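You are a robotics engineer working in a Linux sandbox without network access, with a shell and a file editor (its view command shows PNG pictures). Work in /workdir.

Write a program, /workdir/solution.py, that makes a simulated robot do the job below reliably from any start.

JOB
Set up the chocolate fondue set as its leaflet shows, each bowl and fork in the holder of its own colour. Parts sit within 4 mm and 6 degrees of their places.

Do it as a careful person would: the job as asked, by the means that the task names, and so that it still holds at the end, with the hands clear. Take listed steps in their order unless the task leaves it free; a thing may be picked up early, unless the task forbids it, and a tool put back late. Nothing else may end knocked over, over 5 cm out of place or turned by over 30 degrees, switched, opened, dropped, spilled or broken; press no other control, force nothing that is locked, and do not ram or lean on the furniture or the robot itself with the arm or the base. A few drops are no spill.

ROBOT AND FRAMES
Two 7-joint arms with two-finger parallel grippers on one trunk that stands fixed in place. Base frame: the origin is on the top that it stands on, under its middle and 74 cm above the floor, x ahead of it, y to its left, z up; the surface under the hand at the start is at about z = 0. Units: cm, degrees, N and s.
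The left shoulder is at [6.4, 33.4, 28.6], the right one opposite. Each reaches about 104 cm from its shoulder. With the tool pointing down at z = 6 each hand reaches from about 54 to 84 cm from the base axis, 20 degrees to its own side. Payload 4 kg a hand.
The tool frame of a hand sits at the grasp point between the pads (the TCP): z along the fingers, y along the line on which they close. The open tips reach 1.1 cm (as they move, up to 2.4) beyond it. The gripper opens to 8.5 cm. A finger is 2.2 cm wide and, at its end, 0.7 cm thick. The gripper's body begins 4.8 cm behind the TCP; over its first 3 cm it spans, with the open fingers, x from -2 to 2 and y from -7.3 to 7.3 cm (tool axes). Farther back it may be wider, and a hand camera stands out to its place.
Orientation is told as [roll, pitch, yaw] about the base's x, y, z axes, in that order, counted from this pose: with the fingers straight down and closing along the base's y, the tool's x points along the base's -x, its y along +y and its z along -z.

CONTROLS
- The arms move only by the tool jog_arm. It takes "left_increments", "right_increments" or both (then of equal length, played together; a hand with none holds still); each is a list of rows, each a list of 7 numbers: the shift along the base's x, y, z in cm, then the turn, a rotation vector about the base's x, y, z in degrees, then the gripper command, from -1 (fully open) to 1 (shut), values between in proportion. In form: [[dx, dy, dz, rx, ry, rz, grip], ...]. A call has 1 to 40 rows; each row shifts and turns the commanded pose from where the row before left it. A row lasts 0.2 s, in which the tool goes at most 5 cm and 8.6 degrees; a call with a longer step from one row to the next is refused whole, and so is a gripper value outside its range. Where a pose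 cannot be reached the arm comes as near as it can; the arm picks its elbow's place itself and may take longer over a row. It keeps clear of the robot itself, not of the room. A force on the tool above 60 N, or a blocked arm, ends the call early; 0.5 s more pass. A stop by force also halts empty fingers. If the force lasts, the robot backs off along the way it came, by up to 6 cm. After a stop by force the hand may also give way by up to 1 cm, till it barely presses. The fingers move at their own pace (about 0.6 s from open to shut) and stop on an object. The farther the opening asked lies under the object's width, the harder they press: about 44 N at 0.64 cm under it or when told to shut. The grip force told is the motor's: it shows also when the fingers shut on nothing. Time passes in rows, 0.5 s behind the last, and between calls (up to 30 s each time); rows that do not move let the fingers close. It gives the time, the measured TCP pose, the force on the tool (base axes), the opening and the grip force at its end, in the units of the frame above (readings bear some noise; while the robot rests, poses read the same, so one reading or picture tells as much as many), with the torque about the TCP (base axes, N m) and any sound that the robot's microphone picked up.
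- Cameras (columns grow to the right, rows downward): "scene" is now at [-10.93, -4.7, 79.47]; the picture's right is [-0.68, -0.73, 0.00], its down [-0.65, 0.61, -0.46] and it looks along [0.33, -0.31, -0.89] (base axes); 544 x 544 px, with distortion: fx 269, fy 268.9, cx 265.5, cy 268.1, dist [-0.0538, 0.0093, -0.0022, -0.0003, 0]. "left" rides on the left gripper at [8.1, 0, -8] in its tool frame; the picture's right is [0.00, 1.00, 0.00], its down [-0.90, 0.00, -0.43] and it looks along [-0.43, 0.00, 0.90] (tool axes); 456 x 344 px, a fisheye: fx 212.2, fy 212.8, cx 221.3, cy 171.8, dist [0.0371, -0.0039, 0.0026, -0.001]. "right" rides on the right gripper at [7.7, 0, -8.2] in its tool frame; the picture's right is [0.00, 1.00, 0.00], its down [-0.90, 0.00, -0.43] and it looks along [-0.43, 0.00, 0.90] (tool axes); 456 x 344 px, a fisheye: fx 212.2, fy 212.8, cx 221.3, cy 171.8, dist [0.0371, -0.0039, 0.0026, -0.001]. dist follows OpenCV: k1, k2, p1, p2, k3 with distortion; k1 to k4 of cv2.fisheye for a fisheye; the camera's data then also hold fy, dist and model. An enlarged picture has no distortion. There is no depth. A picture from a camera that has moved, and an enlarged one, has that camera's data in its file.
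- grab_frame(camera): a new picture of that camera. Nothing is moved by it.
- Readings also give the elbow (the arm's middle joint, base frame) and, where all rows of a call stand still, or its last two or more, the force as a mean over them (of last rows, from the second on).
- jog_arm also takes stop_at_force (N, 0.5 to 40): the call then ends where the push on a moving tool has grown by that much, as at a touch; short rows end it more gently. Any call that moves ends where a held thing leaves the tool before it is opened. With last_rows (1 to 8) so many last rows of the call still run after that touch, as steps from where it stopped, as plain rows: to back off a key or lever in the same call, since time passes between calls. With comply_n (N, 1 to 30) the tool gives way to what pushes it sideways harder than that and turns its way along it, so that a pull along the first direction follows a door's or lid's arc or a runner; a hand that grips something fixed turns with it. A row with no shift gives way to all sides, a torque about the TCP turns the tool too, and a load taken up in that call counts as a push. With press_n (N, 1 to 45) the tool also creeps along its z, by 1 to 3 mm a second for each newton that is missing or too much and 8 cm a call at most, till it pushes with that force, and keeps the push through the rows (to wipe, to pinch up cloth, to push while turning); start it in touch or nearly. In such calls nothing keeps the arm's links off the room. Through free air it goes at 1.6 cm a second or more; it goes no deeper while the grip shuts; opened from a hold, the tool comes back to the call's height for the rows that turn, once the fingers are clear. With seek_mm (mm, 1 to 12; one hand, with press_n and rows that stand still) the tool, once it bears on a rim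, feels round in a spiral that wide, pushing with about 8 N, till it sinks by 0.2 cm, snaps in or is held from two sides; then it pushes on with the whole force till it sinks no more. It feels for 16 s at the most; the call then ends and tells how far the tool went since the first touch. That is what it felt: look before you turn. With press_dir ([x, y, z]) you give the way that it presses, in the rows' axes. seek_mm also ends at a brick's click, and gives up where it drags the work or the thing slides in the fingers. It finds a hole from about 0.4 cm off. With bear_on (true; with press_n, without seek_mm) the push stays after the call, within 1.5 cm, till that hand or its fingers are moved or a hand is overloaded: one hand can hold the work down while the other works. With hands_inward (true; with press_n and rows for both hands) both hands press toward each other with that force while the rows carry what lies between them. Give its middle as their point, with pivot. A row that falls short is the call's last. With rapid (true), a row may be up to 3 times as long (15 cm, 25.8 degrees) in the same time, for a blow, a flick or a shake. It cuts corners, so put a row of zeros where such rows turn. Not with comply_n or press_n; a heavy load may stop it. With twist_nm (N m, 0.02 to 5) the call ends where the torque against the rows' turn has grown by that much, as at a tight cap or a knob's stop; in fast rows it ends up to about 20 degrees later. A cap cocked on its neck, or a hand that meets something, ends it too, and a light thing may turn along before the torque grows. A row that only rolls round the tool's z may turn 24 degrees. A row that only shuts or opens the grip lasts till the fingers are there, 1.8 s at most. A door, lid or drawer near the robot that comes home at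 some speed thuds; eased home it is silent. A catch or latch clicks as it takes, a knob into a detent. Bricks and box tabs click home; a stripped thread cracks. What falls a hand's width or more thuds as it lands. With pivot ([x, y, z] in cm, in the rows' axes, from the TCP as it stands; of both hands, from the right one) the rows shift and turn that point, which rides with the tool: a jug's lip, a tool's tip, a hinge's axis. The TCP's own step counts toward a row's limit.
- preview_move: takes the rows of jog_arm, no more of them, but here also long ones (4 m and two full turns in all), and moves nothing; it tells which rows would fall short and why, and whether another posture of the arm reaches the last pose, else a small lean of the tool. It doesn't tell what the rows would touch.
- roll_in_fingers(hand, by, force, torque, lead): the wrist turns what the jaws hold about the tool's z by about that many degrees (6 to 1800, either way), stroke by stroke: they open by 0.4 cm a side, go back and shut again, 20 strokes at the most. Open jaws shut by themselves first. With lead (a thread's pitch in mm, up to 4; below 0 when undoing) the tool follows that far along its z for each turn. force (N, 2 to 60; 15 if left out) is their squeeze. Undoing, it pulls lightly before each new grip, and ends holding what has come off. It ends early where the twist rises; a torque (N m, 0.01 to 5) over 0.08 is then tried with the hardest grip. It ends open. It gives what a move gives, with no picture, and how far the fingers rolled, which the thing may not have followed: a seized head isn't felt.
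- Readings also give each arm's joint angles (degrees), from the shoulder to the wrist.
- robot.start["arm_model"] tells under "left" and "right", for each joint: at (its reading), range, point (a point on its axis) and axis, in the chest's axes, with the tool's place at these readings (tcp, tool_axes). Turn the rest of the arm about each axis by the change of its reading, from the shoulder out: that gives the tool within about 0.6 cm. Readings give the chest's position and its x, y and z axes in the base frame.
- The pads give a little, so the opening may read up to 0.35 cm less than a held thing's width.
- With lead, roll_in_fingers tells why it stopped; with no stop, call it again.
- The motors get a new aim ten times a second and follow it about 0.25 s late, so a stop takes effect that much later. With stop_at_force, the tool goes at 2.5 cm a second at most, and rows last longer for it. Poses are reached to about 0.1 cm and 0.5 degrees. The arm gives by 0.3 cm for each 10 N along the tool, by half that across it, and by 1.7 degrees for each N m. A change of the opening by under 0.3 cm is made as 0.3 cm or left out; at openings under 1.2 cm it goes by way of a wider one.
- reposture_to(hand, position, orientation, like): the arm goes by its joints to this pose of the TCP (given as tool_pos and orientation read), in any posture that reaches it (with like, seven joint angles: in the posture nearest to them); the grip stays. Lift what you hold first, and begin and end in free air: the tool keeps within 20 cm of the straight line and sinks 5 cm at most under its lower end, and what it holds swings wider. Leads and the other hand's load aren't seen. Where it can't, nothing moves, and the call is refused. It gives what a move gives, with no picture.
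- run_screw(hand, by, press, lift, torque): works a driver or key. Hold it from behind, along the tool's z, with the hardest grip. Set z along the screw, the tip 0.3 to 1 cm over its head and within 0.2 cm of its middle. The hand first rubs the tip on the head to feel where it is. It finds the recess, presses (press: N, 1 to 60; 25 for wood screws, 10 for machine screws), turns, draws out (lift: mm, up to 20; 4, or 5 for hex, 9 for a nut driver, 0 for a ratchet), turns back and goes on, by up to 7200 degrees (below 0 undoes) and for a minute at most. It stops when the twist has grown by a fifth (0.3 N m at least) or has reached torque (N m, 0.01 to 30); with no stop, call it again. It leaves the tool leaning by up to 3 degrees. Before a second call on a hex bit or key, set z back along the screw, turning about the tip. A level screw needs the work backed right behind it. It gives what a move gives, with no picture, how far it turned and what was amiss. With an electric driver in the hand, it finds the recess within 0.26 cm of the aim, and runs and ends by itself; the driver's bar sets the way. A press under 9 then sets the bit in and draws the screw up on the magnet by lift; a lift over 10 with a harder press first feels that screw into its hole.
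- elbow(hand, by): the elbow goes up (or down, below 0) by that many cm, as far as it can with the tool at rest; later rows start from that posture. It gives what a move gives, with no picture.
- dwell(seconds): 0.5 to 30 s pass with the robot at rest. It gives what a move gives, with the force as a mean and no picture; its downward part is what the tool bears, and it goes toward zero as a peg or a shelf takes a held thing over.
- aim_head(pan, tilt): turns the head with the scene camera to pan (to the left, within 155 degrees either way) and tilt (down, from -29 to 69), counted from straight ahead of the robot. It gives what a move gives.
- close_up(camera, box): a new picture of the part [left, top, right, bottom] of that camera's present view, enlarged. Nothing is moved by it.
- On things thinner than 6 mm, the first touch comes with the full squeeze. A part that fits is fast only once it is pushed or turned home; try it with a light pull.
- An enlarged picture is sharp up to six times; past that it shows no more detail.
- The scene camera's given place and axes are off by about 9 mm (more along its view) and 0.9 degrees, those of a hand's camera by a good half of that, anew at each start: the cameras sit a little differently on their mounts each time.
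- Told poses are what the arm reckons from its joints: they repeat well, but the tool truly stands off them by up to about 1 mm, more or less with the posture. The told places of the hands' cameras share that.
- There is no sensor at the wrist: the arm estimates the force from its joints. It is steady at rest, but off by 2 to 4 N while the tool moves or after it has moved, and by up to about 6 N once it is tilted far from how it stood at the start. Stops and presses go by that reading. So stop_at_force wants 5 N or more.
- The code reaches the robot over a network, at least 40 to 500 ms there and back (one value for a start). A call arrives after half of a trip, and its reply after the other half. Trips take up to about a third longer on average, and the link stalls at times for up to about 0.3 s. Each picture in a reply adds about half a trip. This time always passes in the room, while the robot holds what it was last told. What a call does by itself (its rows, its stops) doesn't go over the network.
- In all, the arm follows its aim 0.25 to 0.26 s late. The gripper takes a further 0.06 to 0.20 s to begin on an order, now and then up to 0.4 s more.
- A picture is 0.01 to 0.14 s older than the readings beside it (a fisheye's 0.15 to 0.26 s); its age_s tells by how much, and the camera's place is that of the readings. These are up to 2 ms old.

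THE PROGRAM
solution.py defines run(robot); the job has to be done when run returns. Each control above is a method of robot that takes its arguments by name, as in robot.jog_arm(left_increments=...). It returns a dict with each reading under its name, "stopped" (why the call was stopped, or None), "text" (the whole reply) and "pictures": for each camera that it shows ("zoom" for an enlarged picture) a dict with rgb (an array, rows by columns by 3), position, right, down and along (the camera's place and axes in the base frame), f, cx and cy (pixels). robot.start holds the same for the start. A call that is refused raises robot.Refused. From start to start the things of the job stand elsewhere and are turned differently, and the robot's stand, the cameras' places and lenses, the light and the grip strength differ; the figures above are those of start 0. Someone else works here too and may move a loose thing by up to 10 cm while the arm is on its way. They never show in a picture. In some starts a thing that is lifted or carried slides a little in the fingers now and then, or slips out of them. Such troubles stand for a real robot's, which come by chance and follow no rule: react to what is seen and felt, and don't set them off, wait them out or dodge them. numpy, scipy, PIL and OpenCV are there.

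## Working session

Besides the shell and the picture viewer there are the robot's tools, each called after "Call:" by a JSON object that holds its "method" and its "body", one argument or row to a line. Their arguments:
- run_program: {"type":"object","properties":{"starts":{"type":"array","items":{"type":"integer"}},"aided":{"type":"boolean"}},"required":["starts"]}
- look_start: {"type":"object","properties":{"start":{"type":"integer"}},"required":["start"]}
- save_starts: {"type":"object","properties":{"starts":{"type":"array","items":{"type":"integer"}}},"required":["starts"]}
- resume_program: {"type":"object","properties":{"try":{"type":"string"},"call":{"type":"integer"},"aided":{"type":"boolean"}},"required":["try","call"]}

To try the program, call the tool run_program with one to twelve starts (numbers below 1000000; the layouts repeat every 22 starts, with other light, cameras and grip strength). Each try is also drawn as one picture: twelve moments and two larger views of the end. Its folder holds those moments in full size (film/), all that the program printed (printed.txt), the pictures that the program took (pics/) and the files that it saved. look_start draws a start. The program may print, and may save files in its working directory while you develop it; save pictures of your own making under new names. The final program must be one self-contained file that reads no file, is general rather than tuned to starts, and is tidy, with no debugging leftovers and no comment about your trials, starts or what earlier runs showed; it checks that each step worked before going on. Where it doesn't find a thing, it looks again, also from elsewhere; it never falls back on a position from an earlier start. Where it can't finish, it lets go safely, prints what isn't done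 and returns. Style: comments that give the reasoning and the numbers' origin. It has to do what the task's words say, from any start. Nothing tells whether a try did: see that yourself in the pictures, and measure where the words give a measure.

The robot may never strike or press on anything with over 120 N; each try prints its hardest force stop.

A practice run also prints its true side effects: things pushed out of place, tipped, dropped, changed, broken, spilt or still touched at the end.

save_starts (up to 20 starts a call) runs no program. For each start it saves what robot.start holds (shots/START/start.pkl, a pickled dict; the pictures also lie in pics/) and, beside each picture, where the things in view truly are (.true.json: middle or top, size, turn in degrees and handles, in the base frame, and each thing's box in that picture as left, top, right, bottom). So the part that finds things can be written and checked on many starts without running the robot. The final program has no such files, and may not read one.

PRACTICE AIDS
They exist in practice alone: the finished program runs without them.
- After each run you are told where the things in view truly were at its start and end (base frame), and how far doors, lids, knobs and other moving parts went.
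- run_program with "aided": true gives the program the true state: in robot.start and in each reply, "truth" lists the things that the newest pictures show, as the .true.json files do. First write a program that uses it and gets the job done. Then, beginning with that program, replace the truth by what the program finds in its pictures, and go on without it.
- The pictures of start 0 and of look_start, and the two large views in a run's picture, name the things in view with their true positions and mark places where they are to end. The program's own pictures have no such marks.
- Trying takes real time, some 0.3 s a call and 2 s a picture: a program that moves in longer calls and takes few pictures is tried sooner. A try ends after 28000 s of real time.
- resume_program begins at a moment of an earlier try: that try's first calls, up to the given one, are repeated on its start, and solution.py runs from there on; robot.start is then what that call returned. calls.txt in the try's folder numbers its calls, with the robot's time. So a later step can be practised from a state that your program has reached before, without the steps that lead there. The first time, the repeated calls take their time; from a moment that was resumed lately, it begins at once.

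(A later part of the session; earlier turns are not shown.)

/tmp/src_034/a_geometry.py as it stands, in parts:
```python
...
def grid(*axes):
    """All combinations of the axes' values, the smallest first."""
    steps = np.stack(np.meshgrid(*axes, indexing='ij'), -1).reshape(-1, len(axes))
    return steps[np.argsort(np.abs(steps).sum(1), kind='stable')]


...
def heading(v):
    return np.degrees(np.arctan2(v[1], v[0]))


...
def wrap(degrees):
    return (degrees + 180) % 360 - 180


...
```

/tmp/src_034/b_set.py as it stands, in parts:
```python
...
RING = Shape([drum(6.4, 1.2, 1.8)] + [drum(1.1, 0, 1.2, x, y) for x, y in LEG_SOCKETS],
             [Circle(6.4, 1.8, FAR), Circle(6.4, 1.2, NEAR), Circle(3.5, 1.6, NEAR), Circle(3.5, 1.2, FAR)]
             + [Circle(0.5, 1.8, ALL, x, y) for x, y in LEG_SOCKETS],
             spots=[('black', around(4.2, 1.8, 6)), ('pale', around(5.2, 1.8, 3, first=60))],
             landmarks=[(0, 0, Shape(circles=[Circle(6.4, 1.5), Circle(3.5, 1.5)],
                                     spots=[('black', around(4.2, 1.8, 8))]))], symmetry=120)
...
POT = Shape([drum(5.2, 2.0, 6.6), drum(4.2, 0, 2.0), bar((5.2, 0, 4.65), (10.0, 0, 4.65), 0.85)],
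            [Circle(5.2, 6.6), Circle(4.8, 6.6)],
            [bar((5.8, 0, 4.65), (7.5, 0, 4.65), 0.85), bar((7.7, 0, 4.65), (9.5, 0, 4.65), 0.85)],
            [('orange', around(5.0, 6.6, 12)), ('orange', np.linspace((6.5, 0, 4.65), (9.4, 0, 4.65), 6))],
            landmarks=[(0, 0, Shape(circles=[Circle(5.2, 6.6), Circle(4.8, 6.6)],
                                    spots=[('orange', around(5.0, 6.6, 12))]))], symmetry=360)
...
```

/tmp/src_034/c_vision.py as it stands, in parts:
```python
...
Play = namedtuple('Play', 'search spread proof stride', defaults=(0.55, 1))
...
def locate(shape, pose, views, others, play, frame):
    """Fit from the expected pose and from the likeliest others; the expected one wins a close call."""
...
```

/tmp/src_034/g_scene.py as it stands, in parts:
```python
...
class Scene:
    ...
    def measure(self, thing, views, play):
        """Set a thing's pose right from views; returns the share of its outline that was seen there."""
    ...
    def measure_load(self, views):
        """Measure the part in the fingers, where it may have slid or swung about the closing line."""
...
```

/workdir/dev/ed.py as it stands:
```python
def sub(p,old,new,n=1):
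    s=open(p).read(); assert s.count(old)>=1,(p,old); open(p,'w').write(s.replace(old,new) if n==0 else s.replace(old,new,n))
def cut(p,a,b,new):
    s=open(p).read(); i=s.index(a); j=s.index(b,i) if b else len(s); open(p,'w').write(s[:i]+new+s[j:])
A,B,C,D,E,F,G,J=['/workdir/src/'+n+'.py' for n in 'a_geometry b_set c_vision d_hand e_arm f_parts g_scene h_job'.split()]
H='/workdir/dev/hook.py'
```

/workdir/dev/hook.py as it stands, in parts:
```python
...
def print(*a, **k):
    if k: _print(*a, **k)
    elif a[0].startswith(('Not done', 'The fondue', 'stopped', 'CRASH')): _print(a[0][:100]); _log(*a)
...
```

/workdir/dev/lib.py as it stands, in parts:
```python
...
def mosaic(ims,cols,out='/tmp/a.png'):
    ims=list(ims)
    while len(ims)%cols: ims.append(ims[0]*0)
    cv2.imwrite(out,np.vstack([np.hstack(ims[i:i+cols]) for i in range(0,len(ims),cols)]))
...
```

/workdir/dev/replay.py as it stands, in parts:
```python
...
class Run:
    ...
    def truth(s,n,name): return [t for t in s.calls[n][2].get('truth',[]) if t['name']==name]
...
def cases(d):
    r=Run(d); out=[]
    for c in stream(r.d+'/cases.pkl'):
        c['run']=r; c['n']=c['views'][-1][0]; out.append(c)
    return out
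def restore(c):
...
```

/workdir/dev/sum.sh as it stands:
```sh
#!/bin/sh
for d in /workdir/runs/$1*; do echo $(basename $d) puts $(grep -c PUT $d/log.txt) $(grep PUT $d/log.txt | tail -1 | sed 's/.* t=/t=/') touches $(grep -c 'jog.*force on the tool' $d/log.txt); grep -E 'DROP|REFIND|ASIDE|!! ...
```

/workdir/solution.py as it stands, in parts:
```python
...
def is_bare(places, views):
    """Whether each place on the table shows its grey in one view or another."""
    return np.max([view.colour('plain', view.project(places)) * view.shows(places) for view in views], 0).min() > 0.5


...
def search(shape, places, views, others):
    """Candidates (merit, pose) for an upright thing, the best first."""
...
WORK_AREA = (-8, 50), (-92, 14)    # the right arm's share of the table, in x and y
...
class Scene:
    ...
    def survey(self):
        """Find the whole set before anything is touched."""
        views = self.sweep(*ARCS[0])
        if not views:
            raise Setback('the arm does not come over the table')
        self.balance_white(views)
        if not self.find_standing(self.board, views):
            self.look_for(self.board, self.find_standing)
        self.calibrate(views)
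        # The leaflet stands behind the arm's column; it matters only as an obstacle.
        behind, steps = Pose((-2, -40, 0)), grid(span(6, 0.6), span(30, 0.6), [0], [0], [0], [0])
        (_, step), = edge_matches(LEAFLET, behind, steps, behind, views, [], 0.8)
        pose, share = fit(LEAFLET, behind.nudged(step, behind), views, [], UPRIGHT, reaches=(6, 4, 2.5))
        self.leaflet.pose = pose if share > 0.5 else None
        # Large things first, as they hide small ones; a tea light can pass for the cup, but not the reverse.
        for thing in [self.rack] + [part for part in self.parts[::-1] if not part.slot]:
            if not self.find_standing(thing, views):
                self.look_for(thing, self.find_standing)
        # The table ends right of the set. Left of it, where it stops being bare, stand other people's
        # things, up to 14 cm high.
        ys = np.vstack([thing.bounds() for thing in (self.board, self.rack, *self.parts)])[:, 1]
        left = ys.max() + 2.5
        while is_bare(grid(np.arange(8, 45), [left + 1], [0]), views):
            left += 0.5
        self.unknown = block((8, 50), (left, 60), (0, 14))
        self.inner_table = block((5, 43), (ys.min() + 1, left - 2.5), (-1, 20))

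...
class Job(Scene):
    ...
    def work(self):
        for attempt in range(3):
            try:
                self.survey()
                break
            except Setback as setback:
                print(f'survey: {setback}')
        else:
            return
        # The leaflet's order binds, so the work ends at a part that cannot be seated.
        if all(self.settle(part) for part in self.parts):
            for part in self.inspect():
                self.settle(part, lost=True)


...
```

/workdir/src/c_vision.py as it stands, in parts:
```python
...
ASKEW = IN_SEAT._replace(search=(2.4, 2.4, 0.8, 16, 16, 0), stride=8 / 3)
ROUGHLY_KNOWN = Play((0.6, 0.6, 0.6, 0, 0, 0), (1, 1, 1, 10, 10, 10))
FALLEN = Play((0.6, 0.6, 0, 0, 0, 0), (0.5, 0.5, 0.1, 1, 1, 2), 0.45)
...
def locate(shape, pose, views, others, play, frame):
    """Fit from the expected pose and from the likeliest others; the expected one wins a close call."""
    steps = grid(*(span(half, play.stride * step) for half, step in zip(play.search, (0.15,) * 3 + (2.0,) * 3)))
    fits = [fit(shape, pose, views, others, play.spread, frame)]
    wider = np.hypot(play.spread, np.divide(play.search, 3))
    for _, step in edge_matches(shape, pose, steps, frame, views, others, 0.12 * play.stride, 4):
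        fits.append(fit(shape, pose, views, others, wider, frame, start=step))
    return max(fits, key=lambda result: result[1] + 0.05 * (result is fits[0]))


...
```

```bash
cd /workdir; for s in 60 61 63 65; do dev/sum.sh 034_start$s 150 | grep -v "Setback in travel : FORCED"; done
```

```text
034_start60 puts 16 t=1163 touches 20
   [tea light #55]  DROP
   [tea light #55]  REFIND tea light True #84 [ 28.19 -41.09 2.99] tilt 54.3 [([28.7, -41.4, 3.5], 51)] cpu 8.1
   [tea light #84]  !! Setback in hover : it cannot be set in as it is held
   [tea light #84]  ASIDE 0 3.9 [ 39.97 -58.04 0. ] tilt 0.0 cpu 3.6
   [tea light #84]  ASIDE 0 3.9 [ 39.97 -58.04 0. ] tilt 0.0 cpu 3.7
   [tea light #84]  REFIND tea light True #118 [ 39.92 -57.98 0.06] tilt 0.5 [([39.8, -58.0, 0.8], 0)] cpu 8.7
   [leg 1 #138]  DROP
   [leg 1 #138]  REFIND leg 1 True #167 [ 28.7 -25.46 0.6 ] tilt 90.0 [([26.5, -22.5, 0.6], 90), ([19.4, -14.5, 4.6], 0), ([20.2, -9.6, 4.6], 0)] cpu 18.1
   [leg 1 #167]  !! Setback in take : there is no room to take it
   [leg 1 #167]  REFIND leg 1 True #193 [ 26.81 -23.35 0.6 ] tilt 90.0 [([24.6, -20.4, 0.6], 90), ([19.4, -14.5, 4.6], 0), ([20.2, -9.6, 4.6], 0)] cpu 18.2
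   [leg 1 #193]  !! Setback in hover : it cannot be set in as it is held
   [leg 1 #193]  ASIDE -90 10.5 [ 39.35 -61.71 0.77] tilt 90.0 cpu 1.1
   [leg 1 #193]  REFIND leg 1 True #229 [ 39.51 -61.96 0.6 ] tilt 90.0 [([40.0, -58.3, 0.6], 90), ([19.4, -14.5, 4.6], 0), ([20.2, -9.6, 4.6], 0)] cpu 11.9
   [lid #427 []  DROP
   [lid #427 []  REFIND lid True #457 [ 38.47 -67.1 0.01] tilt 0.3 [([38.3, -67.1, 1.8], 0)] cpu 5.8
034_start61 puts 16 t=879 touches 9
   [tea light #46]  DROP
   [tea light #46]  REFIND tea light True #81 [ 26.74 -53.1 3.71] tilt 0.7 [([26.7, -53.0, 4.5], 0)] cpu 10.1
   [tea light #46]  SEAT tea light False [2.24 0.76 0.61 0. ]
   [leg 1 #101]  DROP
   [leg 1 #101]  REFIND leg 1 True #130 [ 31.27 -43.58 1.55] tilt 0.2 [([31.2, -43.5, 5.4], 0), ([20.2, -24.4, 4.6], 0), ([20.6, -19.4, 4.6], 0)] cpu 9.1
   [lid #341 []  DROP
   [lid #341 []  REFIND lid True #370 [ 31.84 -66.77 2.6 ] tilt 34.9 [([31.6, -67.7, 4.0], 35)] cpu 5.8
034_start63 puts 12 t=990 touches 9
   [tea light #45]  DROP
   [tea light #45]  REFIND tea light True #74 [ 29.47 -40.19 1.95] tilt 9.2 [([29.5, -40.0, 2.7], 10)] cpu 10.2
   [leg 1 #94]  DROP
   [leg 1 #94]  REFIND leg 1 True #124 [ 15.72 -11.91 1.53] tilt 89.0 [([12.4, -10.4, 1.4], 90), ([16.3, -4.9, 4.6], 0), ([16.8, 0.1, 4.6], 0)] cpu 13.7
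   [leg 1 #124]  !! Setback in take : there is no room to take it
   [leg 1 #124]  REFIND leg 1 True #142 [ 15.71 -11.94 1.51] tilt 89.1 [([12.4, -10.4, 1.4], 90), ([16.3, -4.9, 4.6], 0), ([16.8, 0.1, 4.6], 0)] cpu 11.8
   [leg 1 #142]  !! Setback in take : there is no room to take it
   [leg 1 #142]  REFIND leg 1 True #160 [ 9.17 -8.75 1.61] tilt 89.9 [([12.4, -10.4, 1.4], 90), ([16.3, -4.9, 4.6], 0), ([16.8, 0.1, 4.6], 0)] cpu 12.9
   [leg 1 #160]  !! Setback in take : the fingers met something
   [leg 1 #160]  REFIND leg 1 True #186 [ 15.57 -11.81 1.52] tilt 89.2 [([12.2, -10.3, 1.4], 90), ([16.2, -4.8, 4.6], 0), ([16.8, 0.2, 4.6], 0)] cpu 16.9
   [leg 1 #186]  !! Setback in take : there is no room to take it
   [leg 1 #186]  REFIND leg 1 True #204 [ 15.62 -11.83 1.48] tilt 90.9 [([12.2, -10.3, 1.4], 90), ([16.2, -4.8, 4.6], 0), ([16.8, 0.2, 4.6], 0)] cpu 13.2
   [leg 1 #204]  !! Setback in take : there is no room to take it
   [leg 1 #204]  REFIND leg 1 True #222 [ 8.84 -8.49 1.62] tilt 90.8 [([12.2, -10.3, 1.4], 90), ([16.2, -4.8, 4.6], 0), ([16.8, 0.2, 4.6], 0)] cpu 12.6
   [leg 1 #222]  !! Setback in take : there is no room to take it
   [leg 1 #222]  REFIND leg 1 True #240 [ 15.72 -11.89 1.49] tilt 89.9 [([12.2, -10.3, 1.4], 90), ([16.2, -4.8, 4.6], 0), ([16.8, 0.2, 4.6], 0)] cpu 14.4
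   [leg 1 #240]  !! Setback in take : there is no room to take it
   [leg 1 #240]  REFIND leg 1 True #258 [ 15.57 -11.84 1.5 ] tilt 89.2 [([12.2, -10.3, 1.4], 90), ([16.2, -4.8, 4.6], 0), ([16.8, 0.2, 4.6], 0)] cpu 14.5
   [leg 1 #258]  !! Setback in take : there is no room to take it
   [leg 1 #258]  !! GAVE UP leg 1 t=628
034_start65 puts 16 t=1086 touches 15
   [tea light #47]  DROP
   [tea light #47]  REFIND tea light True #76 [ 25.15 -40.59 2.83] tilt 2.5 [([25.3, -40.5, 3.8], 0)] cpu 3.6
   [leg 1 #76]  DROP
   [leg 1 #76]  REFIND leg 1 True #106 [ 19.45 -19.62 0.62] tilt 90.4 [([22.5, -21.7, 0.6], 90), ([14.0, -16.3, 4.6], 0), ([14.2, -11.3, 4.6], 0)] cpu 13.3
   [leg 1 #106]  !! Setback in hover : it cannot be set in as it is held
   [leg 1 #106]  ASIDE -90 12.1 [30.12 -9.15 0.77] tilt 90.0 cpu 1.3
   [leg 1 #106]  REFIND leg 1 True #140 [ 33.97 -15.69 0.6 ] tilt 90.0 [([32.1, -12.3, 0.6], 90), ([14.0, -16.3, 4.6], 0), ([14.2, -11.3, 4.6], 0)] cpu 13.7
   [pot ring #215]  DROP
   [pot ring #215]  !! Setback in travel : stopped in row 5 (right hand): the held thing left the tool; the commanded pose is now the measured one
   [pot ring #215]  REFIND pot ring True #245 [ 24.39 -68.57 0. ] tilt 0.2 [([24.5, -68.6, 0.9], 0)] cpu 10.6
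   [pot ring #245]  DROP
   [pot ring #245]  !! Setback in take : stopped in row 6 (right hand): the held thing left the tool; the commanded pose is now the measured one
   [pot ring #245]  REFIND pot ring True #274 [ 24.07 -68.61 -0.02] tilt 0.2 [([24.2, -68.7, 0.9], 0)] cpu 11.5
   [lid #410 []  DROP
   [lid #410 []  REFIND lid True #439 [ 31.01 -48.83 7. ] tilt 31.2 [([31.9, -49.3, 8.5], 31)] cpu 4.9
```

```bash
cd /workdir; awk '/== pot ring #215/{f=1} /#29[5-9] /{f=0} f' runs/034_start65/log.txt | grep -v "route top\|cands" | cut -c1-190 | awk 'NR<16 || /ring|DROP|load|#25[0-9] |#28[0-9] /' | head -70; python3 - <<'EOF'
import sys;sys.path.insert(0,'/workdir/dev')
from replay import *
r=Run('034_start65')
for n in list(range(220,228))+list(range(251,257))+list(range(280,290)):
    c=r.calls[n]
    if c[0]=='jog_arm': print(n,c[2]['right_grip_width'],c[2]['right_finger_force'],c[2]['right_wrist_force'],c[2]['right_moment'],(c[2]['stopped'] or '')[:60],[l for l in c[2]['text'].split('\n') if 'sound' in l or 'heard' in l])
EOF
```

```text
== pot ring #215 [ 21.5 -72.3   0. ] tilt 0.0 cost 0.3 polar [ 41.11 -62.01   2.8   12.06] lean 5 slant 5 w 3.1 way [0. 0. 1.] cpu 0.8
    #216 jog 10 rows t=448 [ 25.25 -69.34   9.69] F [-0.2, -0.4, -0.1] w 4.88 q [-45  34  24 106 -16  49  28] 
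  measure pot ring 0.83 [ 21.49 -72.31   0.02] tilt 0.0 vs truth [-0.11 -0.01  0.02] tilt 0 foot 0.0 yaw 0
    #220 jog 1 rows t=452 [ 25.25 -69.28   9.71] F [-0.1, 0.8, -0.3] w 4.88 q [-53  33  12 106  -7  47  19] 
    #221 jog 15 rows t=456 [ 25.23 -69.3    2.7 ] F [0.2, 0.1, 0.3] w 4.85 q [-54  41  10 108  -9  37  21] 
  measure pot ring 0.78 [ 21.53 -72.31   0.02] tilt 0.0 vs truth [-0.07 -0.01  0.02] tilt 0 foot 0.0 yaw 0
  measure pot ring 0.82 [ 21.5  -72.31   0.01] tilt 0.1 vs truth [-0.1  -0.01  0.01] tilt 0 foot 0.0 yaw 0
    #224 jog 1 rows t=460 [ 25.25 -69.31   2.74] F [0.8, 0.4, 0.7] w 2.88 q [-54  41  10 108  -9  37  21] 
    #225 jog 4 rows t=461 [ 25.31 -69.26   5.98] F [-0.9, -0.6, -0.7] w 2.88 q [-54  37  11 107  -8  42  20] 
  DROP
    #226 jog 20 rows t=463 [ 28.2  -64.54   8.98] F [0.9, -0.1, 0.3] w 0.0 q [-46  31  12 111  -8  44  13] stopped in row 5 (right hand): the held thing left the tool; the comma
  !! Setback in travel : stopped in row 5 (right hand): the held thing left the tool; the commanded pose is now the measured one
    #227 jog 1 rows t=464 [ 28.21 -64.54   8.96] F [1.1, -0.8, 0.6] w 0.0 q [-46  32  12 111  -8  44  13] 
    #228 jog 1 rows t=465 [ 28.21 -64.54   8.95] F [1.1, -0.9, 0.4] w 1.0 q [-46  32  12 111  -8  44  13] 
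    #229 jog 7 rows t=467 [ 28.21 -64.55  20.07] F [-0.2, -0.2, -0.7] w 1.0 q [-44  21  14 102  -5  62  10] 
  measure pot ring 0.86 [ 24.39 -68.57   0.  ] tilt 0.2 vs truth [-0.11  0.03  0.  ] tilt 0 foot 0.0 yaw -0
  REFIND pot ring True #245 [ 24.39 -68.57   0.  ] tilt 0.2 [([24.5, -68.6, 0.9], 0)] cpu 10.6
== pot ring #245 [ 24.39 -68.57   0.  ] tilt 0.2 cost 0.3 polar [ 42.44 -68.55   2.86  29.06] lean 10 slant 10 w 3.1 way [0. 0. 1.] cpu 0.7
  measure pot ring 0.78 [ 24.42 -68.55  -0.03] tilt 0.2 vs truth [-0.08  0.05 -0.03] tilt 0 foot 0.0 yaw -0
    #250 jog 15 rows t=520 [ 21.58 -72.43   2.63] F [0.4, -1.4, -0.6] w 4.92 q [-58  44  12 101  -6  44  32] 
  measure pot ring 0.81 [ 24.43 -68.57   0.03] tilt 0.3 vs truth [-0.06  0.03  0.03] tilt 0 foot 0.0 yaw -0
  measure pot ring 0.78 [ 24.43 -68.57   0.02] tilt 0.1 vs truth [-0.07  0.03  0.02] tilt 0 foot 0.0 yaw -0
    #253 jog 1 rows t=523 [ 21.58 -72.44   2.67] F [0.0, -1.1, 0.3] w 3.0 q [-57  44  12 101  -6  44  32] 
  DROP
    #254 jog 8 rows t=525 [ 21.6  -72.51   8.06] F [-0.1, -0.9, -1.0] w 0.0 q [-56  38  14  99  -4  52  32] stopped in row 6 (right hand): the held thing left the tool; the comma
    #255 jog 1 rows t=526 [ 21.6  -72.52   8.07] F [-0.2, -0.8, -1.1] w 0.0 q [-56  38  14  99  -4  52  32] 
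    #256 jog 1 rows t=528 [ 21.59 -72.52   8.06] F [-0.2, -0.8, -1.0] w 1.0 q [-56  38  14  99  -4  52  32] 
    #257 jog 7 rows t=530 [ 21.62 -72.49  20.03] F [0.5, -2.0, -1.4] w 1.0 q [-55  28  15  91  -2  70  31] 
    #258 jog 1 rows t=531 [ 21.63 -72.46  19.99] F [0.6, -1.8, -1.8] w 8.47 q [-55  28  15  91  -2  70  31] 
    #259 jog 16 rows t=535 [ 23.01 -70.18  24.4 ] F [-0.3, 0.0, -0.6] w 8.47 q [-38  19  36  99 -12  66 -54] 
  measure pot ring 0.84 [ 24.07 -68.61  -0.02] tilt 0.2 vs truth [-0.13  0.09 -0.02] tilt 0 foot 0.0 yaw -120
  REFIND pot ring True #274 [ 24.07 -68.61  -0.02] tilt 0.2 [([24.2, -68.7, 0.9], 0)] cpu 11.5
== pot ring #274 [ 24.07 -68.61  -0.02] tilt 0.2 cost 0.2 polar [ 44.38 -65.81   2.77  65.55] lean 5 slant 5 w 3.1 way [0. 0. 1.] cpu 0.8
  measure pot ring 0.77 [ 24.1  -68.63   0.01] tilt 0.1 vs truth [-0.1   0.07  0.01] tilt 0 foot 0.0 yaw -120
  measure pot ring 0.82 [ 24.12 -68.61   0.02] tilt 0.1 vs truth [-0.08  0.09  0.02] tilt 0 foot 0.0 yaw -120
  measure pot ring 0.80 [ 24.11 -68.63   0.02] tilt 0.0 vs truth [-0.09  0.07  0.02] tilt 0 foot 0.0 yaw -120
    #282 jog 1 rows t=588 [ 24.24 -73.4    2.75] F [-0.7, -0.5, 0.0] w 2.85 q [-65  42  -4 104  12  36  52] 
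    #283 jog 8 rows t=590 [ 24.22 -73.34  10.28] F [0.9, -0.9, -2.8] w 2.85 q [-67  34  -6 102  10  47  54] 
    #284 jog 16 rows t=594 [ 26.21 -45.13  15.27] F [-0.1, -1.2, -0.9] w 2.85 q [-40   8 -14 132   7  44  31] 
  load 0.89 held [ 0.12 -4.89  2.7 ] [ 0.24  0.24 -0.01] slid [ 0.02 -0.04 -0.04] vs truth [-0.04  0.04 -0.02] tilt 0 foot 12.5 yaw -120 cpu 0.1
    #288 jog 3 rows t=599 [ 26.21 -45.18  12.79] F [-1.1, 0.1, -2.0] w 2.85 q [-39  12 -14 135  10  38  27] 
    #289 jog 10 rows t=602 [ 26.19 -45.19  10.64] F [-0.1, -1.5, 0.1] w 2.85 q [-40  16 -15 136  14  33  23] stopped in row 10 (right hand): the force on the tool changed by as mu
  measure pot ring 0.77 [ 25.16 -40.45   7.91] tilt 0.1 vs truth [-0.04  0.05  0.01] tilt 0 foot 7.9 yaw -120
  SEAT pot ring True [ 0.08 -0.    0.1   0.14]
  PUT pot ring t=606
220 4.88 0.1 [-0.1, 0.8, -0.3] [-0.01, -0.07, 0.19]  []
221 4.85 0.1 [0.2, 0.1, 0.3] [0.05, 0.03, 0.25]  []
224 2.88 22.2 [0.8, 0.4, 0.7] [0.02, 0.1, 0.25]  []
225 2.88 22.7 [-0.9, -0.6, -0.7] [0.07, -0.1, 0.07]  []
226 0.0 17.6 [0.9, -0.1, 0.3] [0.02, 0.19, 0.12] stopped in row 5 (right hand): the held thing left the tool; []
227 0.0 17.4 [1.1, -0.8, 0.6] [0.11, 0.2, 0.09]  []
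253 3.0 23.2 [0.0, -1.1, 0.3] [0.08, -0.01, 0.17]  []
254 0.0 18.9 [-0.1, -0.9, -1.0] [0.08, 0.07, 0.03] stopped in row 6 (right hand): the held thing left the tool; []
255 0.0 19.4 [-0.2, -0.8, -1.1] [0.05, 0.06, 0.03]  []
256 1.0 0.1 [-0.2, -0.8, -1.0] [0.06, 0.02, 0.03]  []
282 2.85 22.7 [-0.7, -0.5, 0.0] [0.18, 0.02, 0.12]  []
283 2.85 22.4 [0.9, -0.9, -2.8] [0.03, 0.02, 0.08]  []
284 2.85 22.2 [-0.1, -1.2, -0.9] [0.12, -0.12, 0.05]  []
288 2.85 23.1 [-1.1, 0.1, -2.0] [-0.01, -0.05, 0.07]  []
289 2.85 22.9 [-0.1, -1.5, 0.1] [0.23, -0.05, 0.08] stopped in row 10 (right hand): the force on the tool change []
```

```bash
cd /workdir; for f in runs/0[123]*/log.txt; do awk -v f=$(dirname $f | xargs basename) '/^== /{p=$2" "$3} /Setback.*stopped in row.*left the tool/{print f, p, $4}' $f; done | awk '{print}' | column -c 200; ls -d runs/0[123]* | wc -l
```

```text
107bash: column: command not found
```

```bash
cd /workdir; for f in runs/0[123]*/log.txt; do awk -v f=$(dirname $f | xargs basename) '/^== /{p=$2" "$3} /Setback.*stopped in row.*left the tool/{printf "%s %s %s; ", f, p, $4}' $f; done; echo; grep -l "left the tool" runs/029*/printed.txt
```

```text
017_start10 green fork travel; 017_start11 red fork travel; 021_start12 green fork take; 023_start16 green bowl travel; 023_start23 yellow fork travel; 024_start16 leg 2 take; 026_start29 red bowl take; 026_start31 leg 3 take; 026_start31 lid #295 take; 026_start32 burner cup take; 026_start32 leg 2 travel; 028_start36 blue fork take; 028_start46 green bowl travel; 031_start55 yellow bowl travel; 032_start59 blue fork travel; 033_start59 leg 1 travel; 034_start65 pot ring travel; 034_start65 pot ring take; 
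runs/029_start48/printed.txt
```

```bash
cd /workdir; python3 - <<'EOF'
import sys; sys.path.insert(0,'dev')
from ed import *
sub(G,'''        while is_bare(grid(''','''        while left < WORK_AREA[1][1] and is_bare(grid(''')
sub(J,'''        for attempt in range(3):
            try:
                self.survey()''','''        for _ in range(3):
            try:
                self.survey()''')
EOF
./mk.sh final; cat src/a_geometry.py; python3 -m pyflakes solution.py 2>&1 | head; awk 'length>120' solution.py; python3 - <<'EOF'
import ast,re
src=open('/workdir/solution.py').read()
t=ast.parse(src)
names=[n.name for n in ast.walk(t) if isinstance(n,(ast.FunctionDef,ast.ClassDef))]+[x.id for n in t.body if isinstance(n,ast.Assign) for tg in n.targets for x in ast.walk(tg) if isinstance(x,ast.Name)]+[a.asname or a.name for n in t.body if isinstance(n,(ast.Import,ast.ImportFrom)) for a in n.names]
print('used once:',[n for n in set(names) if len(re.findall(r'\b%s\b'%n,src))<2])
print([l for l in src.split('\n') if re.search(r'open\(|truth|trial|start \d|debug',l)])
EOF
```

```text
1775 solution.py
"""Set up the chocolate fondue set in the order of its leaflet, with the right arm and its camera.

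The leaflet: burner cup, tea light, three legs, pot ring with its dots up, four bowls, pot with its
handle to the board's front edge, lid, four forks.

Every thing of the set is described by its circles and rods. That one description serves to find
the thing in pictures, to measure it on the table and in the hand, and to keep the hand clear of it.
Each part is measured before it is taken, in the fingers over its holder, and after it is let go.
A step that fails its check raises a Setback; the part is then looked for and taken anew.

Units are cm, degrees and N. Sizes are those of the set and of the gripper.
"""
from collections import namedtuple
from contextlib import suppress
from copy import copy
from functools import lru_cache
from itertools import compress, product

import cv2
import numpy as np
from scipy.spatial.transform import Rotation

# ---------------------------------------------------------------------------------------- geometry

UP = np.array([0.0, 0.0, 1.0])


def turn(x=0.0, y=0.0, z=0.0):
    """The matrix of a rotation vector in degrees."""
    return cv2.Rodrigues(np.radians([x, y, z]))[0]


def turn_vector(R):
    return Rotation.from_matrix(R).as_rotvec(degrees=True)


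def ramp(value, low, high):
    return np.clip((value - low) / (high - low), 0, 1)


def span(half, step):
    return np.arange(-round(half / step), round(half / step) + 1) * step


def grid(*axes):
    """All combinations of the axes' values, the smallest first."""
    steps = np.stack(np.meshgrid(*axes, indexing='ij'), -1).reshape(-1, len(axes))
    return steps[np.argsort(np.abs(steps).sum(1), kind='stable')]


def cheapest(*options):
    """Of tuples that begin with a cost, the first with the least."""
    return min(options, key=lambda option: option[0])


def unit(v):
    return v / (np.linalg.norm(v, axis=-1, keepdims=True) + 1e-12)


def heading(v):
    return np.degrees(np.arctan2(v[1], v[0]))


def angle_between(a, b):
    return np.degrees(np.arccos(np.clip(unit(a) @ unit(b), -1, 1)))


def wrap(degrees):
    return (degrees + 180) % 360 - 180


def swing(a, b):
    """The shortest turn that takes the direction a to b."""
    axis = np.cross(a, b)
    return turn(*unit(axis if axis.any() else np.roll(a, 1)) * angle_between(a, b))


def around(radius, z, count, x=0.0, y=0.0, first=0.0):
    t = np.radians(first + np.arange(count) * 360 / count)
    return np.c_[x + radius * np.cos(t), y + radius * np.sin(t), np.full(count, float(z))]


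class Pose:
    """A place and a turn. pose @ x carries points, a solid or a pose into the outer frame."""

    def __init__(self, p=(0, 0, 0), R=np.eye(3)):
        self.p, self.R = np.array(p, float), R

    def __matmul__(self, other):
        if isinstance(other, Pose):
            return Pose(self @ other.p, self.R @ other.R)
        if isinstance(other, Solid):
            return other._replace(pose=self @ other.pose)
        return np.asarray(other, float) @ self.R.T + self.p

    def inverse(self):
        return Pose(-self.p @ self.R, self.R.T)

    def shifted(self, by):
        return Pose(self.p + by, self.R)

    def nudged(self, step, frame):
        """Shifted by step[:3] and turned by step[3:], along and about the axes of a frame."""
        return frame @ Pose(step[:3], turn(*step[3:6])) @ frame.inverse() @ self

    @property
    def axis(self):
        return self.R[:, 2]


def between(a, b, share):
    """The pose at that share of the straight way from a to b."""
    return Pose(a.p + share * (b.p - a.p), turn(*share * turn_vector(b.R @ a.R.T)) @ a.R)


def spun(degrees):
    return Pose(R=turn(z=degrees))


class Solid(namedtuple('Solid', 'pose half is_round')):
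    """A box, or a cylinder along its z, by its half sizes."""

    def distance(self, points):
        q = np.abs((points - self.pose.p) @ self.pose.R)
        if self.is_round:
            q[..., 0], q[..., 1] = np.hypot(q[..., 0], q[..., 1]), 0
        q -= self.half
        return np.linalg.norm(np.maximum(q, 0), axis=-1) + np.minimum(q.max(-1), 0)

    def entry(self, eye, points):
        """At what share of the way to each point the line of sight enters the solid; inf if never."""
        start, ray = (eye - self.pose.p) @ self.pose.R, (points - eye) @ self.pose.R + 1e-9
        near, far = (-self.half - start) / ray, (self.half - start) / ray
        enter, leave = np.minimum(near, far).max(-1), np.maximum(near, far).min(-1)
        if self.is_round:
            a, b = (ray[..., :2] ** 2).sum(-1), ray[..., :2] @ start[:2]
            root = np.sqrt(np.maximum(b * b - a * (start[:2] @ start[:2] - self.half[0] ** 2), 0))
            enter, leave = np.maximum(enter, (-b - root) / a), np.minimum(leave, (root - b) / a)
        return np.where((enter < leave) & (leave > 0), enter, np.inf)

    def grown(self, by):
        return self._replace(half=self.half + by)

    def skin(self, spacing):
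        """Points on the surface, about that far apart."""
        x, y, z = (np.linspace(-h, h, int(np.ceil(2 * h / spacing)) + 1) for h in self.half)
        if self.is_round:
            count = max(6, int(2 * np.pi * self.half[0] / spacing))
            rings = [around(self.half[0], height, count) for height in z]
            caps = [around(self.half[0] / 2, height, count // 2) for height in z[[0, -1]]]
            return self.pose @ np.vstack(rings + caps)
        points = grid(x, y, z)
        return self.pose @ points[(np.abs(points) > self.half - 1e-6).any(1)]


def drum(radius, low, high, x=0.0, y=0.0):
    return Solid(Pose((x, y, (low + high) / 2)), np.array([radius, radius, (high - low) / 2]), True)


def block(xs, ys, zs):
    ends = np.array([xs, ys, zs], float)
    return Solid(Pose(ends.mean(1)), np.abs(ends[:, 1] - ends[:, 0]) / 2, False)


def bar(a, b, half_x, half_y=None):
    """A rod from a to b; with two half sizes it is a flat link."""
    a, b = np.array(a, float), np.array(b, float)
    half = np.array([half_x, half_y or half_x, np.linalg.norm(b - a) / 2])
    return Solid(Pose((a + b) / 2, swing(UP, b - a)), half, half_y is None)


def gaps(points, solids, enough):
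    """The least distance from the points to each solid, as far as it is under enough."""
    result = np.full(len(solids), float(enough))
    points = points[np.argsort(points[:, 2])]
    x, y, z = np.ascontiguousarray(points.T)
    for i, solid in enumerate(solids):
        middle, extent = solid.pose.p, np.abs(solid.pose.R) @ solid.half + enough
        low = slice(np.searchsorted(z, middle[2] + extent[2]))
        near = (np.abs(x[low] - middle[0]) < extent[0]) & (np.abs(y[low] - middle[1]) < extent[1])
        if near.any():
            result[i] = min(enough, solid.distance(points[low][near]).min())
    return result


python3.13: No module named pyflakes
used once: ['__matmul__']
[]
```

```bash
cd /workdir; awk '/== pot #/{f=1} /== lid/{f=0} f' runs/033_start59/log.txt | grep -v "route top\|cands" | cut -c1-190; python3 - <<'EOF'
import sys;sys.path.insert(0,'/workdir/dev')
from replay import *
r=Run('033_start59'); last=None
for n in range(len(r.calls)):
    t=r.truth(n,'fondue pot')
    if t and (t[0]['yaw'],t[0]['centre'])!=last:
        last=(t[0]['yaw'],t[0]['centre']); print(n,last)
EOF
grep -h "SEAT pot True" runs/03*/log.txt | awk '{gsub(/[][]/,""); printf "%s ", $NF}'
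```

```text
== pot #380 [  7.88 -64.14   0.  ] tilt 0.0 cost 0.5 polar [ 30.42 -95.64   6.44  -4.65] lean 0 slant 0 w 0.5 way [0. 0. 1.] cpu 0.9
    #381 jog 5 rows t=726 [ 22.67 -33.24  14.71] F [-2.5, 0.3, -0.2] w 2.28 q [  2  15  -1 131   3  57   8] 
    #382 jog 6 rows t=728 [ 24.24 -39.27  14.72] F [0.1, -0.6, 0.4] w 2.28 q [-10  14   8 130   0  54  10] 
    #383 jog 6 rows t=730 [ 23.44 -46.18  14.69] F [-0.8, 1.0, -1.5] w 2.28 q [-22  14  17 129  -3  52  12] 
    #384 jog 6 rows t=732 [ 19.95 -53.07  14.69] F [-1.1, 2.1, 0.8] w 2.28 q [-35  14  25 128  -7  50  13] 
    #385 jog 6 rows t=734 [ 13.87 -58.91  14.65] F [1.1, -1.0, 0.0] w 2.28 q [-46  15  33 127 -10  47  13] 
    #386 jog 5 rows t=736 [  7.68 -61.97  14.73] F [0.0, 1.4, -0.1] w 2.28 q [-55  15  39 127 -14  44  14] 
    #387 jog 5 rows t=738 [  2.97 -63.2   13.4 ] F [1.7, -0.6, 0.2] w 2.28 q [-63  18  42 128 -18  40  17] 
  measure pot 0.99 [  7.9  -64.22  -0.03] tilt 0.0 vs truth [-0.03  0.03 -0.03] tilt 0 foot 0.0 yaw -1
    #390 jog 1 rows t=740 [  3.04 -63.27  13.45] F [0.7, -0.4, 0.3] w 2.28 q [-62  18  42 128 -18  40  16] 
    #391 jog 15 rows t=744 [  3.   -63.22   6.4 ] F [-0.5, -0.9, 0.5] w 2.28 q [-73  28  30 132 -32  27  29] 
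  measure pot 0.99 [  7.9  -64.25  -0.01] tilt 0.0 vs truth [-0.04  0.   -0.01] tilt 0 foot 0.0 yaw -1
  measure pot 0.99 [  7.9  -64.22  -0.02] tilt 0.0 vs truth [-0.03  0.02 -0.02] tilt 0 foot 0.0 yaw -1
    #394 jog 1 rows t=748 [  3.01 -63.26   6.42] F [-0.3, -1.1, 0.6] w 0.48 q [-73  28  30 132 -32  27  29] 
    #395 jog 3 rows t=749 [  3.05 -63.2    9.05] F [0.4, -0.4, -4.1] w 0.48 q [-68  24  36 131 -26  32  24] 
    #396 jog 23 rows t=755 [ 18.91 -60.52  18.05] F [-0.8, -1.3, -4.2] w 0.41 q [-45  10  24 123  -6  48  42] 
    #397 jog 27 rows t=761 [ 34.43 -43.7   19.61] F [-2.4, -0.3, -4.0] w 0.41 q [-24   8  -4 120   1  51  92] 
  load 0.83 held [ 0.06 -4.85  7.13] [-0.82 -0.45  1.29] slid [-0.06  0.09  0.69] vs truth [ 0.15 -0.03 -0.03] tilt 1 foot 12.5 yaw -4 cpu 0.1
  measure board 0.81 [ 29.74 -42.04  -0.11] tilt 0.0 vs truth [-0.06  0.06 -0.11] tilt 0 foot 0.0 yaw 0
  hover errors [0.13 3.5  0.75 1.31]
    #401 jog 4 rows t=765 [ 34.42 -43.57  17.63] F [-0.1, 1.4, -2.6] w 0.41 q [-25  11  -4 122   0  48  93] 
    #402 jog 8 rows t=768 [ 34.48 -43.63  16.13] F [-2.1, 1.1, -2.0] w 0.41 q [-24  12  -4 123   1  45  93] stopped in row 8 (right hand): the force on the tool changed by as muc
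    #403 jog 1 rows t=770 [ 34.4  -43.57  16.15] F [-1.0, 0.7, -1.0] w 1.39 q [-24  12  -4 124   1  45  93] 
    #404 jog 6 rows t=772 [ 34.46 -43.57  23.16] F [0.0, -0.8, -2.0] w 1.39 q [-25   6  -4 116   0  60  93] 
  measure board 0.82 [ 29.76 -42.07  -0.06] tilt 0.1 vs truth [-0.04  0.04 -0.06] tilt 0 foot 0.0 yaw -0
  measure pot 0.82 [ 29.81 -42.05   9.04] tilt 0.1 vs truth [ 0.18 -0.13 -0.06] tilt 0 foot 9.1 yaw -5
  SEAT pot True [0.05 0.   0.12 0.08]
  PUT pot t=773
0 (0.0, [7.9, -66.6, 3.3])
394 (0.0, [7.8, -66.6, 3.3])
395 (0.0, [7.9, -66.5, 5.9])
396 (73.0, [23.7, -57.0, 14.9])
397 (175.0, [30.1, -39.7, 15.8])
398 (174.0, [30.1, -39.7, 15.8])
401 (176.0, [29.9, -39.6, 14.0])
402 (176.0, [30.0, -39.7, 12.5])
403 (176.0, [30.0, -39.6, 12.4])
0.51 0.08 0.78 0.11 0.39 0.4 0. 0.68 0.21 0.48 0.25 0.08 0.11 0.15 0.43 0.2 0.17 0.36 0.3 
```

```bash
cd /workdir; cat > /tmp/pot.py <<'EOF'
import sys;sys.path.insert(0,'/workdir/dev')
from replay import *
fs=sorted(glob.glob('/workdir/runs/033_start59/dbg/*_pot_*.png'))
print(fs)
mosaic([cv2.resize(cv2.imread(f),(640,640)) for f in fs[-4:]],2)
EOF
python3 /tmp/pot.py; for f in runs/0[23]*/log.txt; do awk -v f=$(dirname $f | xargs basename) '/^== /{p=$2" "$3} /^  load/&&p~/^pot #/{l=$(NF-2)} /measure pot [0-9]/{m=m" "$NF} /SEAT pot True/{printf "%s:%s h%s; ", substr(f,1,3) substr(f,10), m, l}' $f; done
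```

```text
['/workdir/runs/033_start59/dbg/389_pot_m.png', '/workdir/runs/033_start59/dbg/393_pot_m.png', '/workdir/runs/033_start59/dbg/400_pot_h.png', '/workdir/runs/033_start59/dbg/407_pot_m.png']
02313: 0 -0 -0 0 h0; 02314: -0 -0 -0 0 h0; 02315: -1 -1 -1 -0 h-1; 02316: 0 0 0 1 h1; 02317: 1 0 0 -0 h1; 02318: 0 0 0 -0 h-1; 02323: 0 0 0 1 h1; 02513: -0 -0 -0 -0 -0 0 -0 0 h1; 02515: -1 -1 -1 0 -0 -0 -0 -0 h-0; 02519: -0 -1 -1 5 6 7 8 7 h6; 02624: -0 0 -0 0 h-0; 02625: -0 -0 -0 -0 h0; 02626: 0 1 1 0 h-0; 02627: 1 1 1 0 h1; 02628: -0 -1 -0 0 h-1; 02629: -0 -0 -0 -0 h0; 02630: -0 -0 -0 -0 h0; 02631: 1 1 1 0 h-0; 02633: 1 1 1 1 h1; 02834: -1 -1 -1 3 h-0; 02835: -0 -0 -0 -1 h-0; 02836: -0 -0 -0 0 h0; 02837: -1 -3 -0 -0 -0 -1 h-0; 02838: 0 0 0 0 h-0; 02839: 0 0 0 -0 h1; 02840: 0 0 0 -0 h-1; 02841: -0 -1 -0 -0 h-1; 02844: 0 0 0 0 h-0; 02845: -0 0 -0 0 h1; 02846: -0 -0 -0 1 h0; 02847: 0 -0 -0 0 h-0; 03033: 1 1 1 0 h0; 03127: 0 1 0 0 h0; 03138: -0 0 0 0 h-0; 03142: 1 1 1 0 h-0; 03143: -0 -0 -0 -0 h-0; 03155: 0 1 0 0 h-0; 03227: 0 1 0 0 h1; 03256: -1 -1 -1 -0 h-1; 03257: -0 -0 -0 -0 h0; 03258: -0 -0 -0 -0 h0; 03259: -1 -1 -1 -1 h-0; 03359: -1 -1 -1 -5 h-4; 03360: 0 0 0 1 h1; 03362: 0 0 0 -1 h-0; 03363: 0 -0 -0 -0 h-0; 03364: 1 1 1 0 h0; 03460: 0 0 0 1 h1; 03461: 1 0 1 -0 h1; 03465: -0 -0 -0 0 h-0; 
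```

View /tmp/a.png

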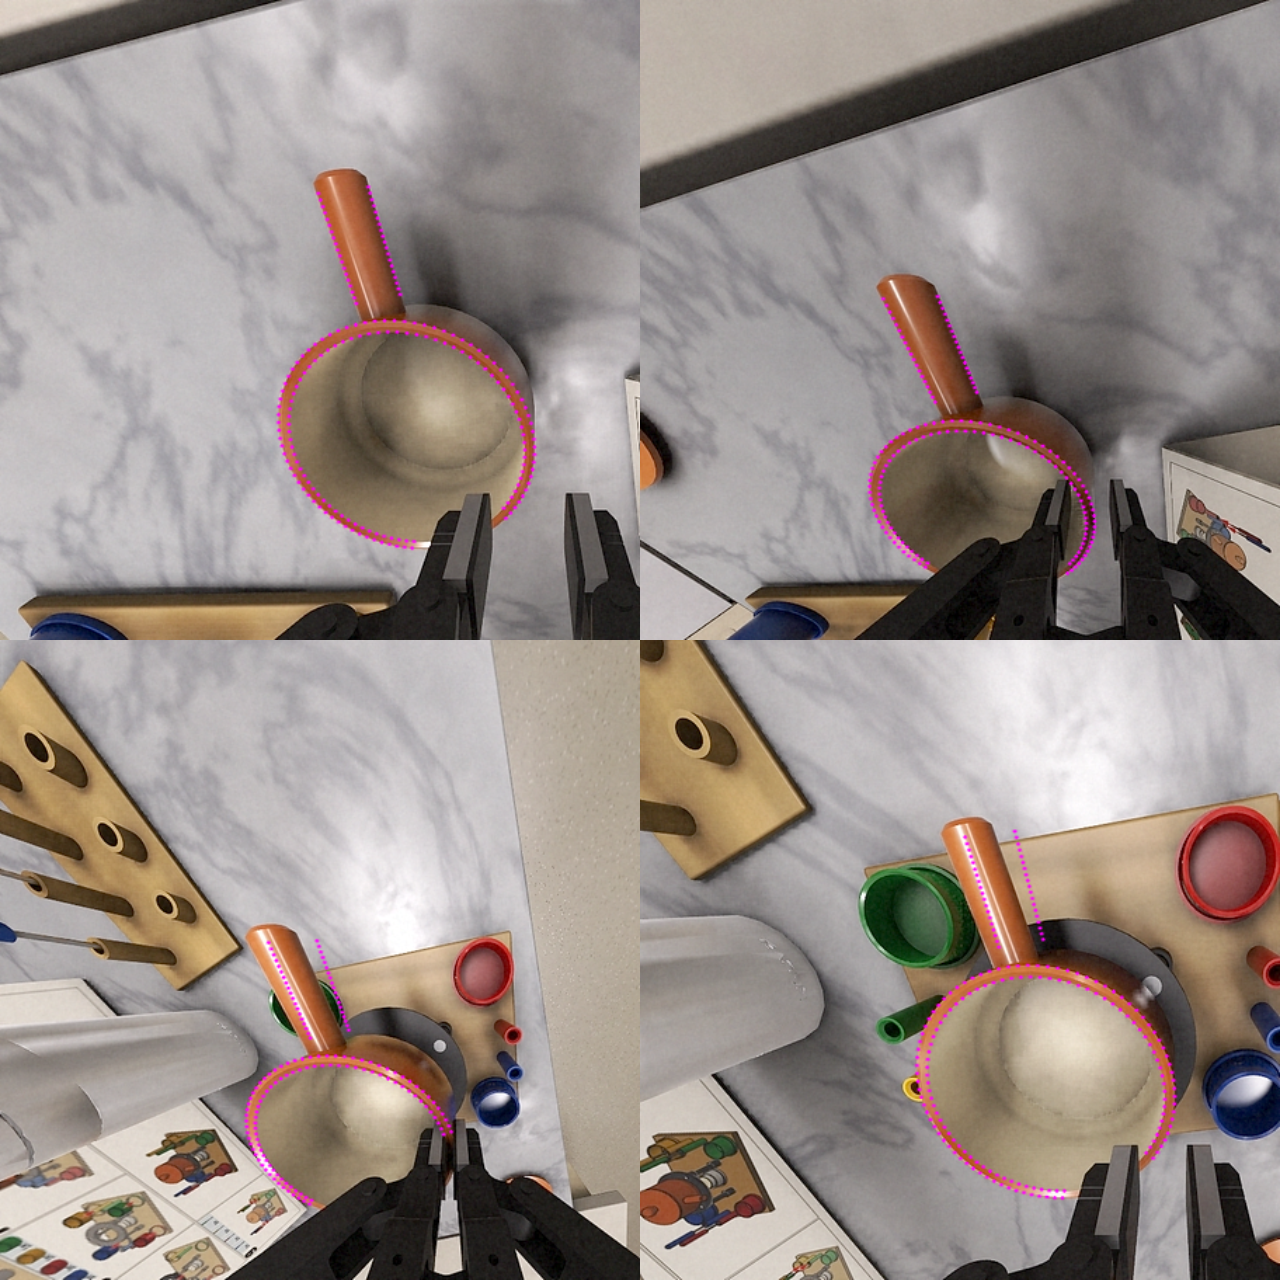

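```bash
cd /workdir; python3 - <<'EOF'
import sys; sys.path.insert(0,'dev')
from ed import *
sub(C,'''ROUGHLY_KNOWN = ''','''ABOUT_AXIS = Play((0, 0, 0, 0, 0, 24), (0.03, 0.03, 0.01, 0.1, 0.1, 2))
ROUGHLY_KNOWN = ''')
sub(C,'''    return max(fits, key=lambda result: result[1] + 0.05 * (result is fits[0]))
''','''    pose, share = max(fits, key=lambda result: result[1] + 0.05 * (result is fits[0]))
    # Rims fit at any turn, and a wall that slides through the fingers turns the part by 11 degrees a cm.
    if shape in (POT, RING) and play is not ABOUT_AXIS:
        return locate(shape, pose, views, others, ABOUT_AXIS, pose)
    return pose, share
''')
EOF
cat > /tmp/yaw.py <<'EOF'
import sys;sys.path.insert(0,'/workdir/dev')
from replay import *
import lib
S=lib.sol
def run(c,on):
    j,part,V=restore(c)
    keep=S.POT,S.RING
    if not on: S.POT=S.RING=None
    try:
        if c['kind']=='measure_load': sh=j.measure_load(V)
        else: sh=j.measure(part,V,Play(*c['args'][0]))
    finally: S.POT,S.RING=keep
    return part.pose,sh
res={}
for d in sorted(glob.glob('/workdir/runs/02[5-8]_*')+glob.glob('/workdir/runs/03*'))[int(sys.argv[1])::2]:
    d=d.split('/')[-1]
    try: cs=cases(d)
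    except Exception: continue
    for c in cs:
        if c['name'] in('pot','pot ring') and c['kind'] in('measure','measure_load') and 'slots' in c and c['views']:
            t=c['run'].truth(c['n'],{'pot':'fondue pot'}.get(c['name'],c['name']))
            if not t or t[0]['tilt']>8: continue
            t=t[0]; out=[]
            if c['kind']=='measure' and (not c['args'] or len(c['args'][0])<3): continue
            for on in (0,1):
                p,sh=run(c,on); step=360 if c['name']=='pot' else 120
                mid=p@np.array([2.35 if step==360 else 0,0,t['size'][2]/2])
                out.append((wrap((heading(p.R[:,0])-t['yaw']+90)*360/step)*step/360,np.linalg.norm((mid-t['centre'])[:2]),sh))
            if out[0][2]<0.4 and out[1][2]<0.4: continue
            res.setdefault((c['name'],c['kind']),[]).append(out)
            if max(abs(out[0][0]),abs(out[1][0]))>2: print(d,c['n'],c['name'],c['kind'],np.array(out).ravel(),flush=True)
for k,v in res.items():
    v=np.abs(np.array(v)); print(k,len(v),'median',np.median(v,0).ravel(),'max',v.max(0).ravel())
EOF
(python3 /tmp/yaw.py 0 > /tmp/y0.txt 2>&1 & python3 /tmp/yaw.py 1 > /tmp/y1.txt 2>&1; wait); cat /tmp/y0.txt /tmp/y1.txt
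```

```text
('pot ring', 'measure') 96 median [0.17 0.09 0.76 0.16 0.09 0.76] max [0.59 0.19 0.86 0.57 0.19 0.85]
('pot ring', 'measure_load') 22 median [0.27 0.08 0.78 0.26 0.09 0.78] max [0.67 0.16 0.9  0.73 0.17 0.9 ]
('pot', 'measure') 93 median [0.25 0.11 0.92 0.22 0.11 0.93] max [1.46 0.24 1.   0.85 0.24 1.  ]
('pot', 'measure_load') 23 median [0.4  0.11 0.85 0.37 0.11 0.85] max [0.96 0.21 0.96 1.27 0.2  0.96]
025_start19 320 pot measure [5.2  0.2  0.83 5.3  0.21 0.85]
025_start19 323 pot measure [6.17 0.27 0.82 0.18 0.04 0.97]
025_start19 327 pot measure [ 7.47  0.37  0.75 -0.09  0.1   0.93]
025_start19 327 pot measure [7.42 0.32 0.77 0.1  0.05 0.94]
025_start19 332 pot measure_load [ 5.82  0.35  0.73 -0.01  0.18  0.92]
025_start19 339 pot measure [6.84 0.29 0.83 6.88 0.29 0.82]
028_start34 266 pot measure [3.22 0.19 0.92 3.22 0.19 0.92]
033_start59 399 pot measure_load [-4.21  0.16  0.83 -4.61  0.17  0.86]
033_start59 406 pot measure [-5.1   0.22  0.82 -0.67  0.11  0.92]
('pot ring', 'measure') 93 median [0.25 0.08 0.79 0.26 0.08 0.79] max [0.61 0.18 0.92 0.61 0.18 0.92]
('pot ring', 'measure_load') 34 median [0.37 0.1  0.71 0.33 0.1  0.74] max [0.8  0.22 0.93 0.85 0.22 0.93]
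('pot', 'measure') 92 median [0.32 0.1  0.94 0.31 0.1  0.94] max [7.47 0.37 1.   6.88 0.29 1.  ]
('pot', 'measure_load') 21 median [0.42 0.15 0.86 0.37 0.15 0.86] max [5.82 0.35 0.94 4.61 0.26 0.95]
```

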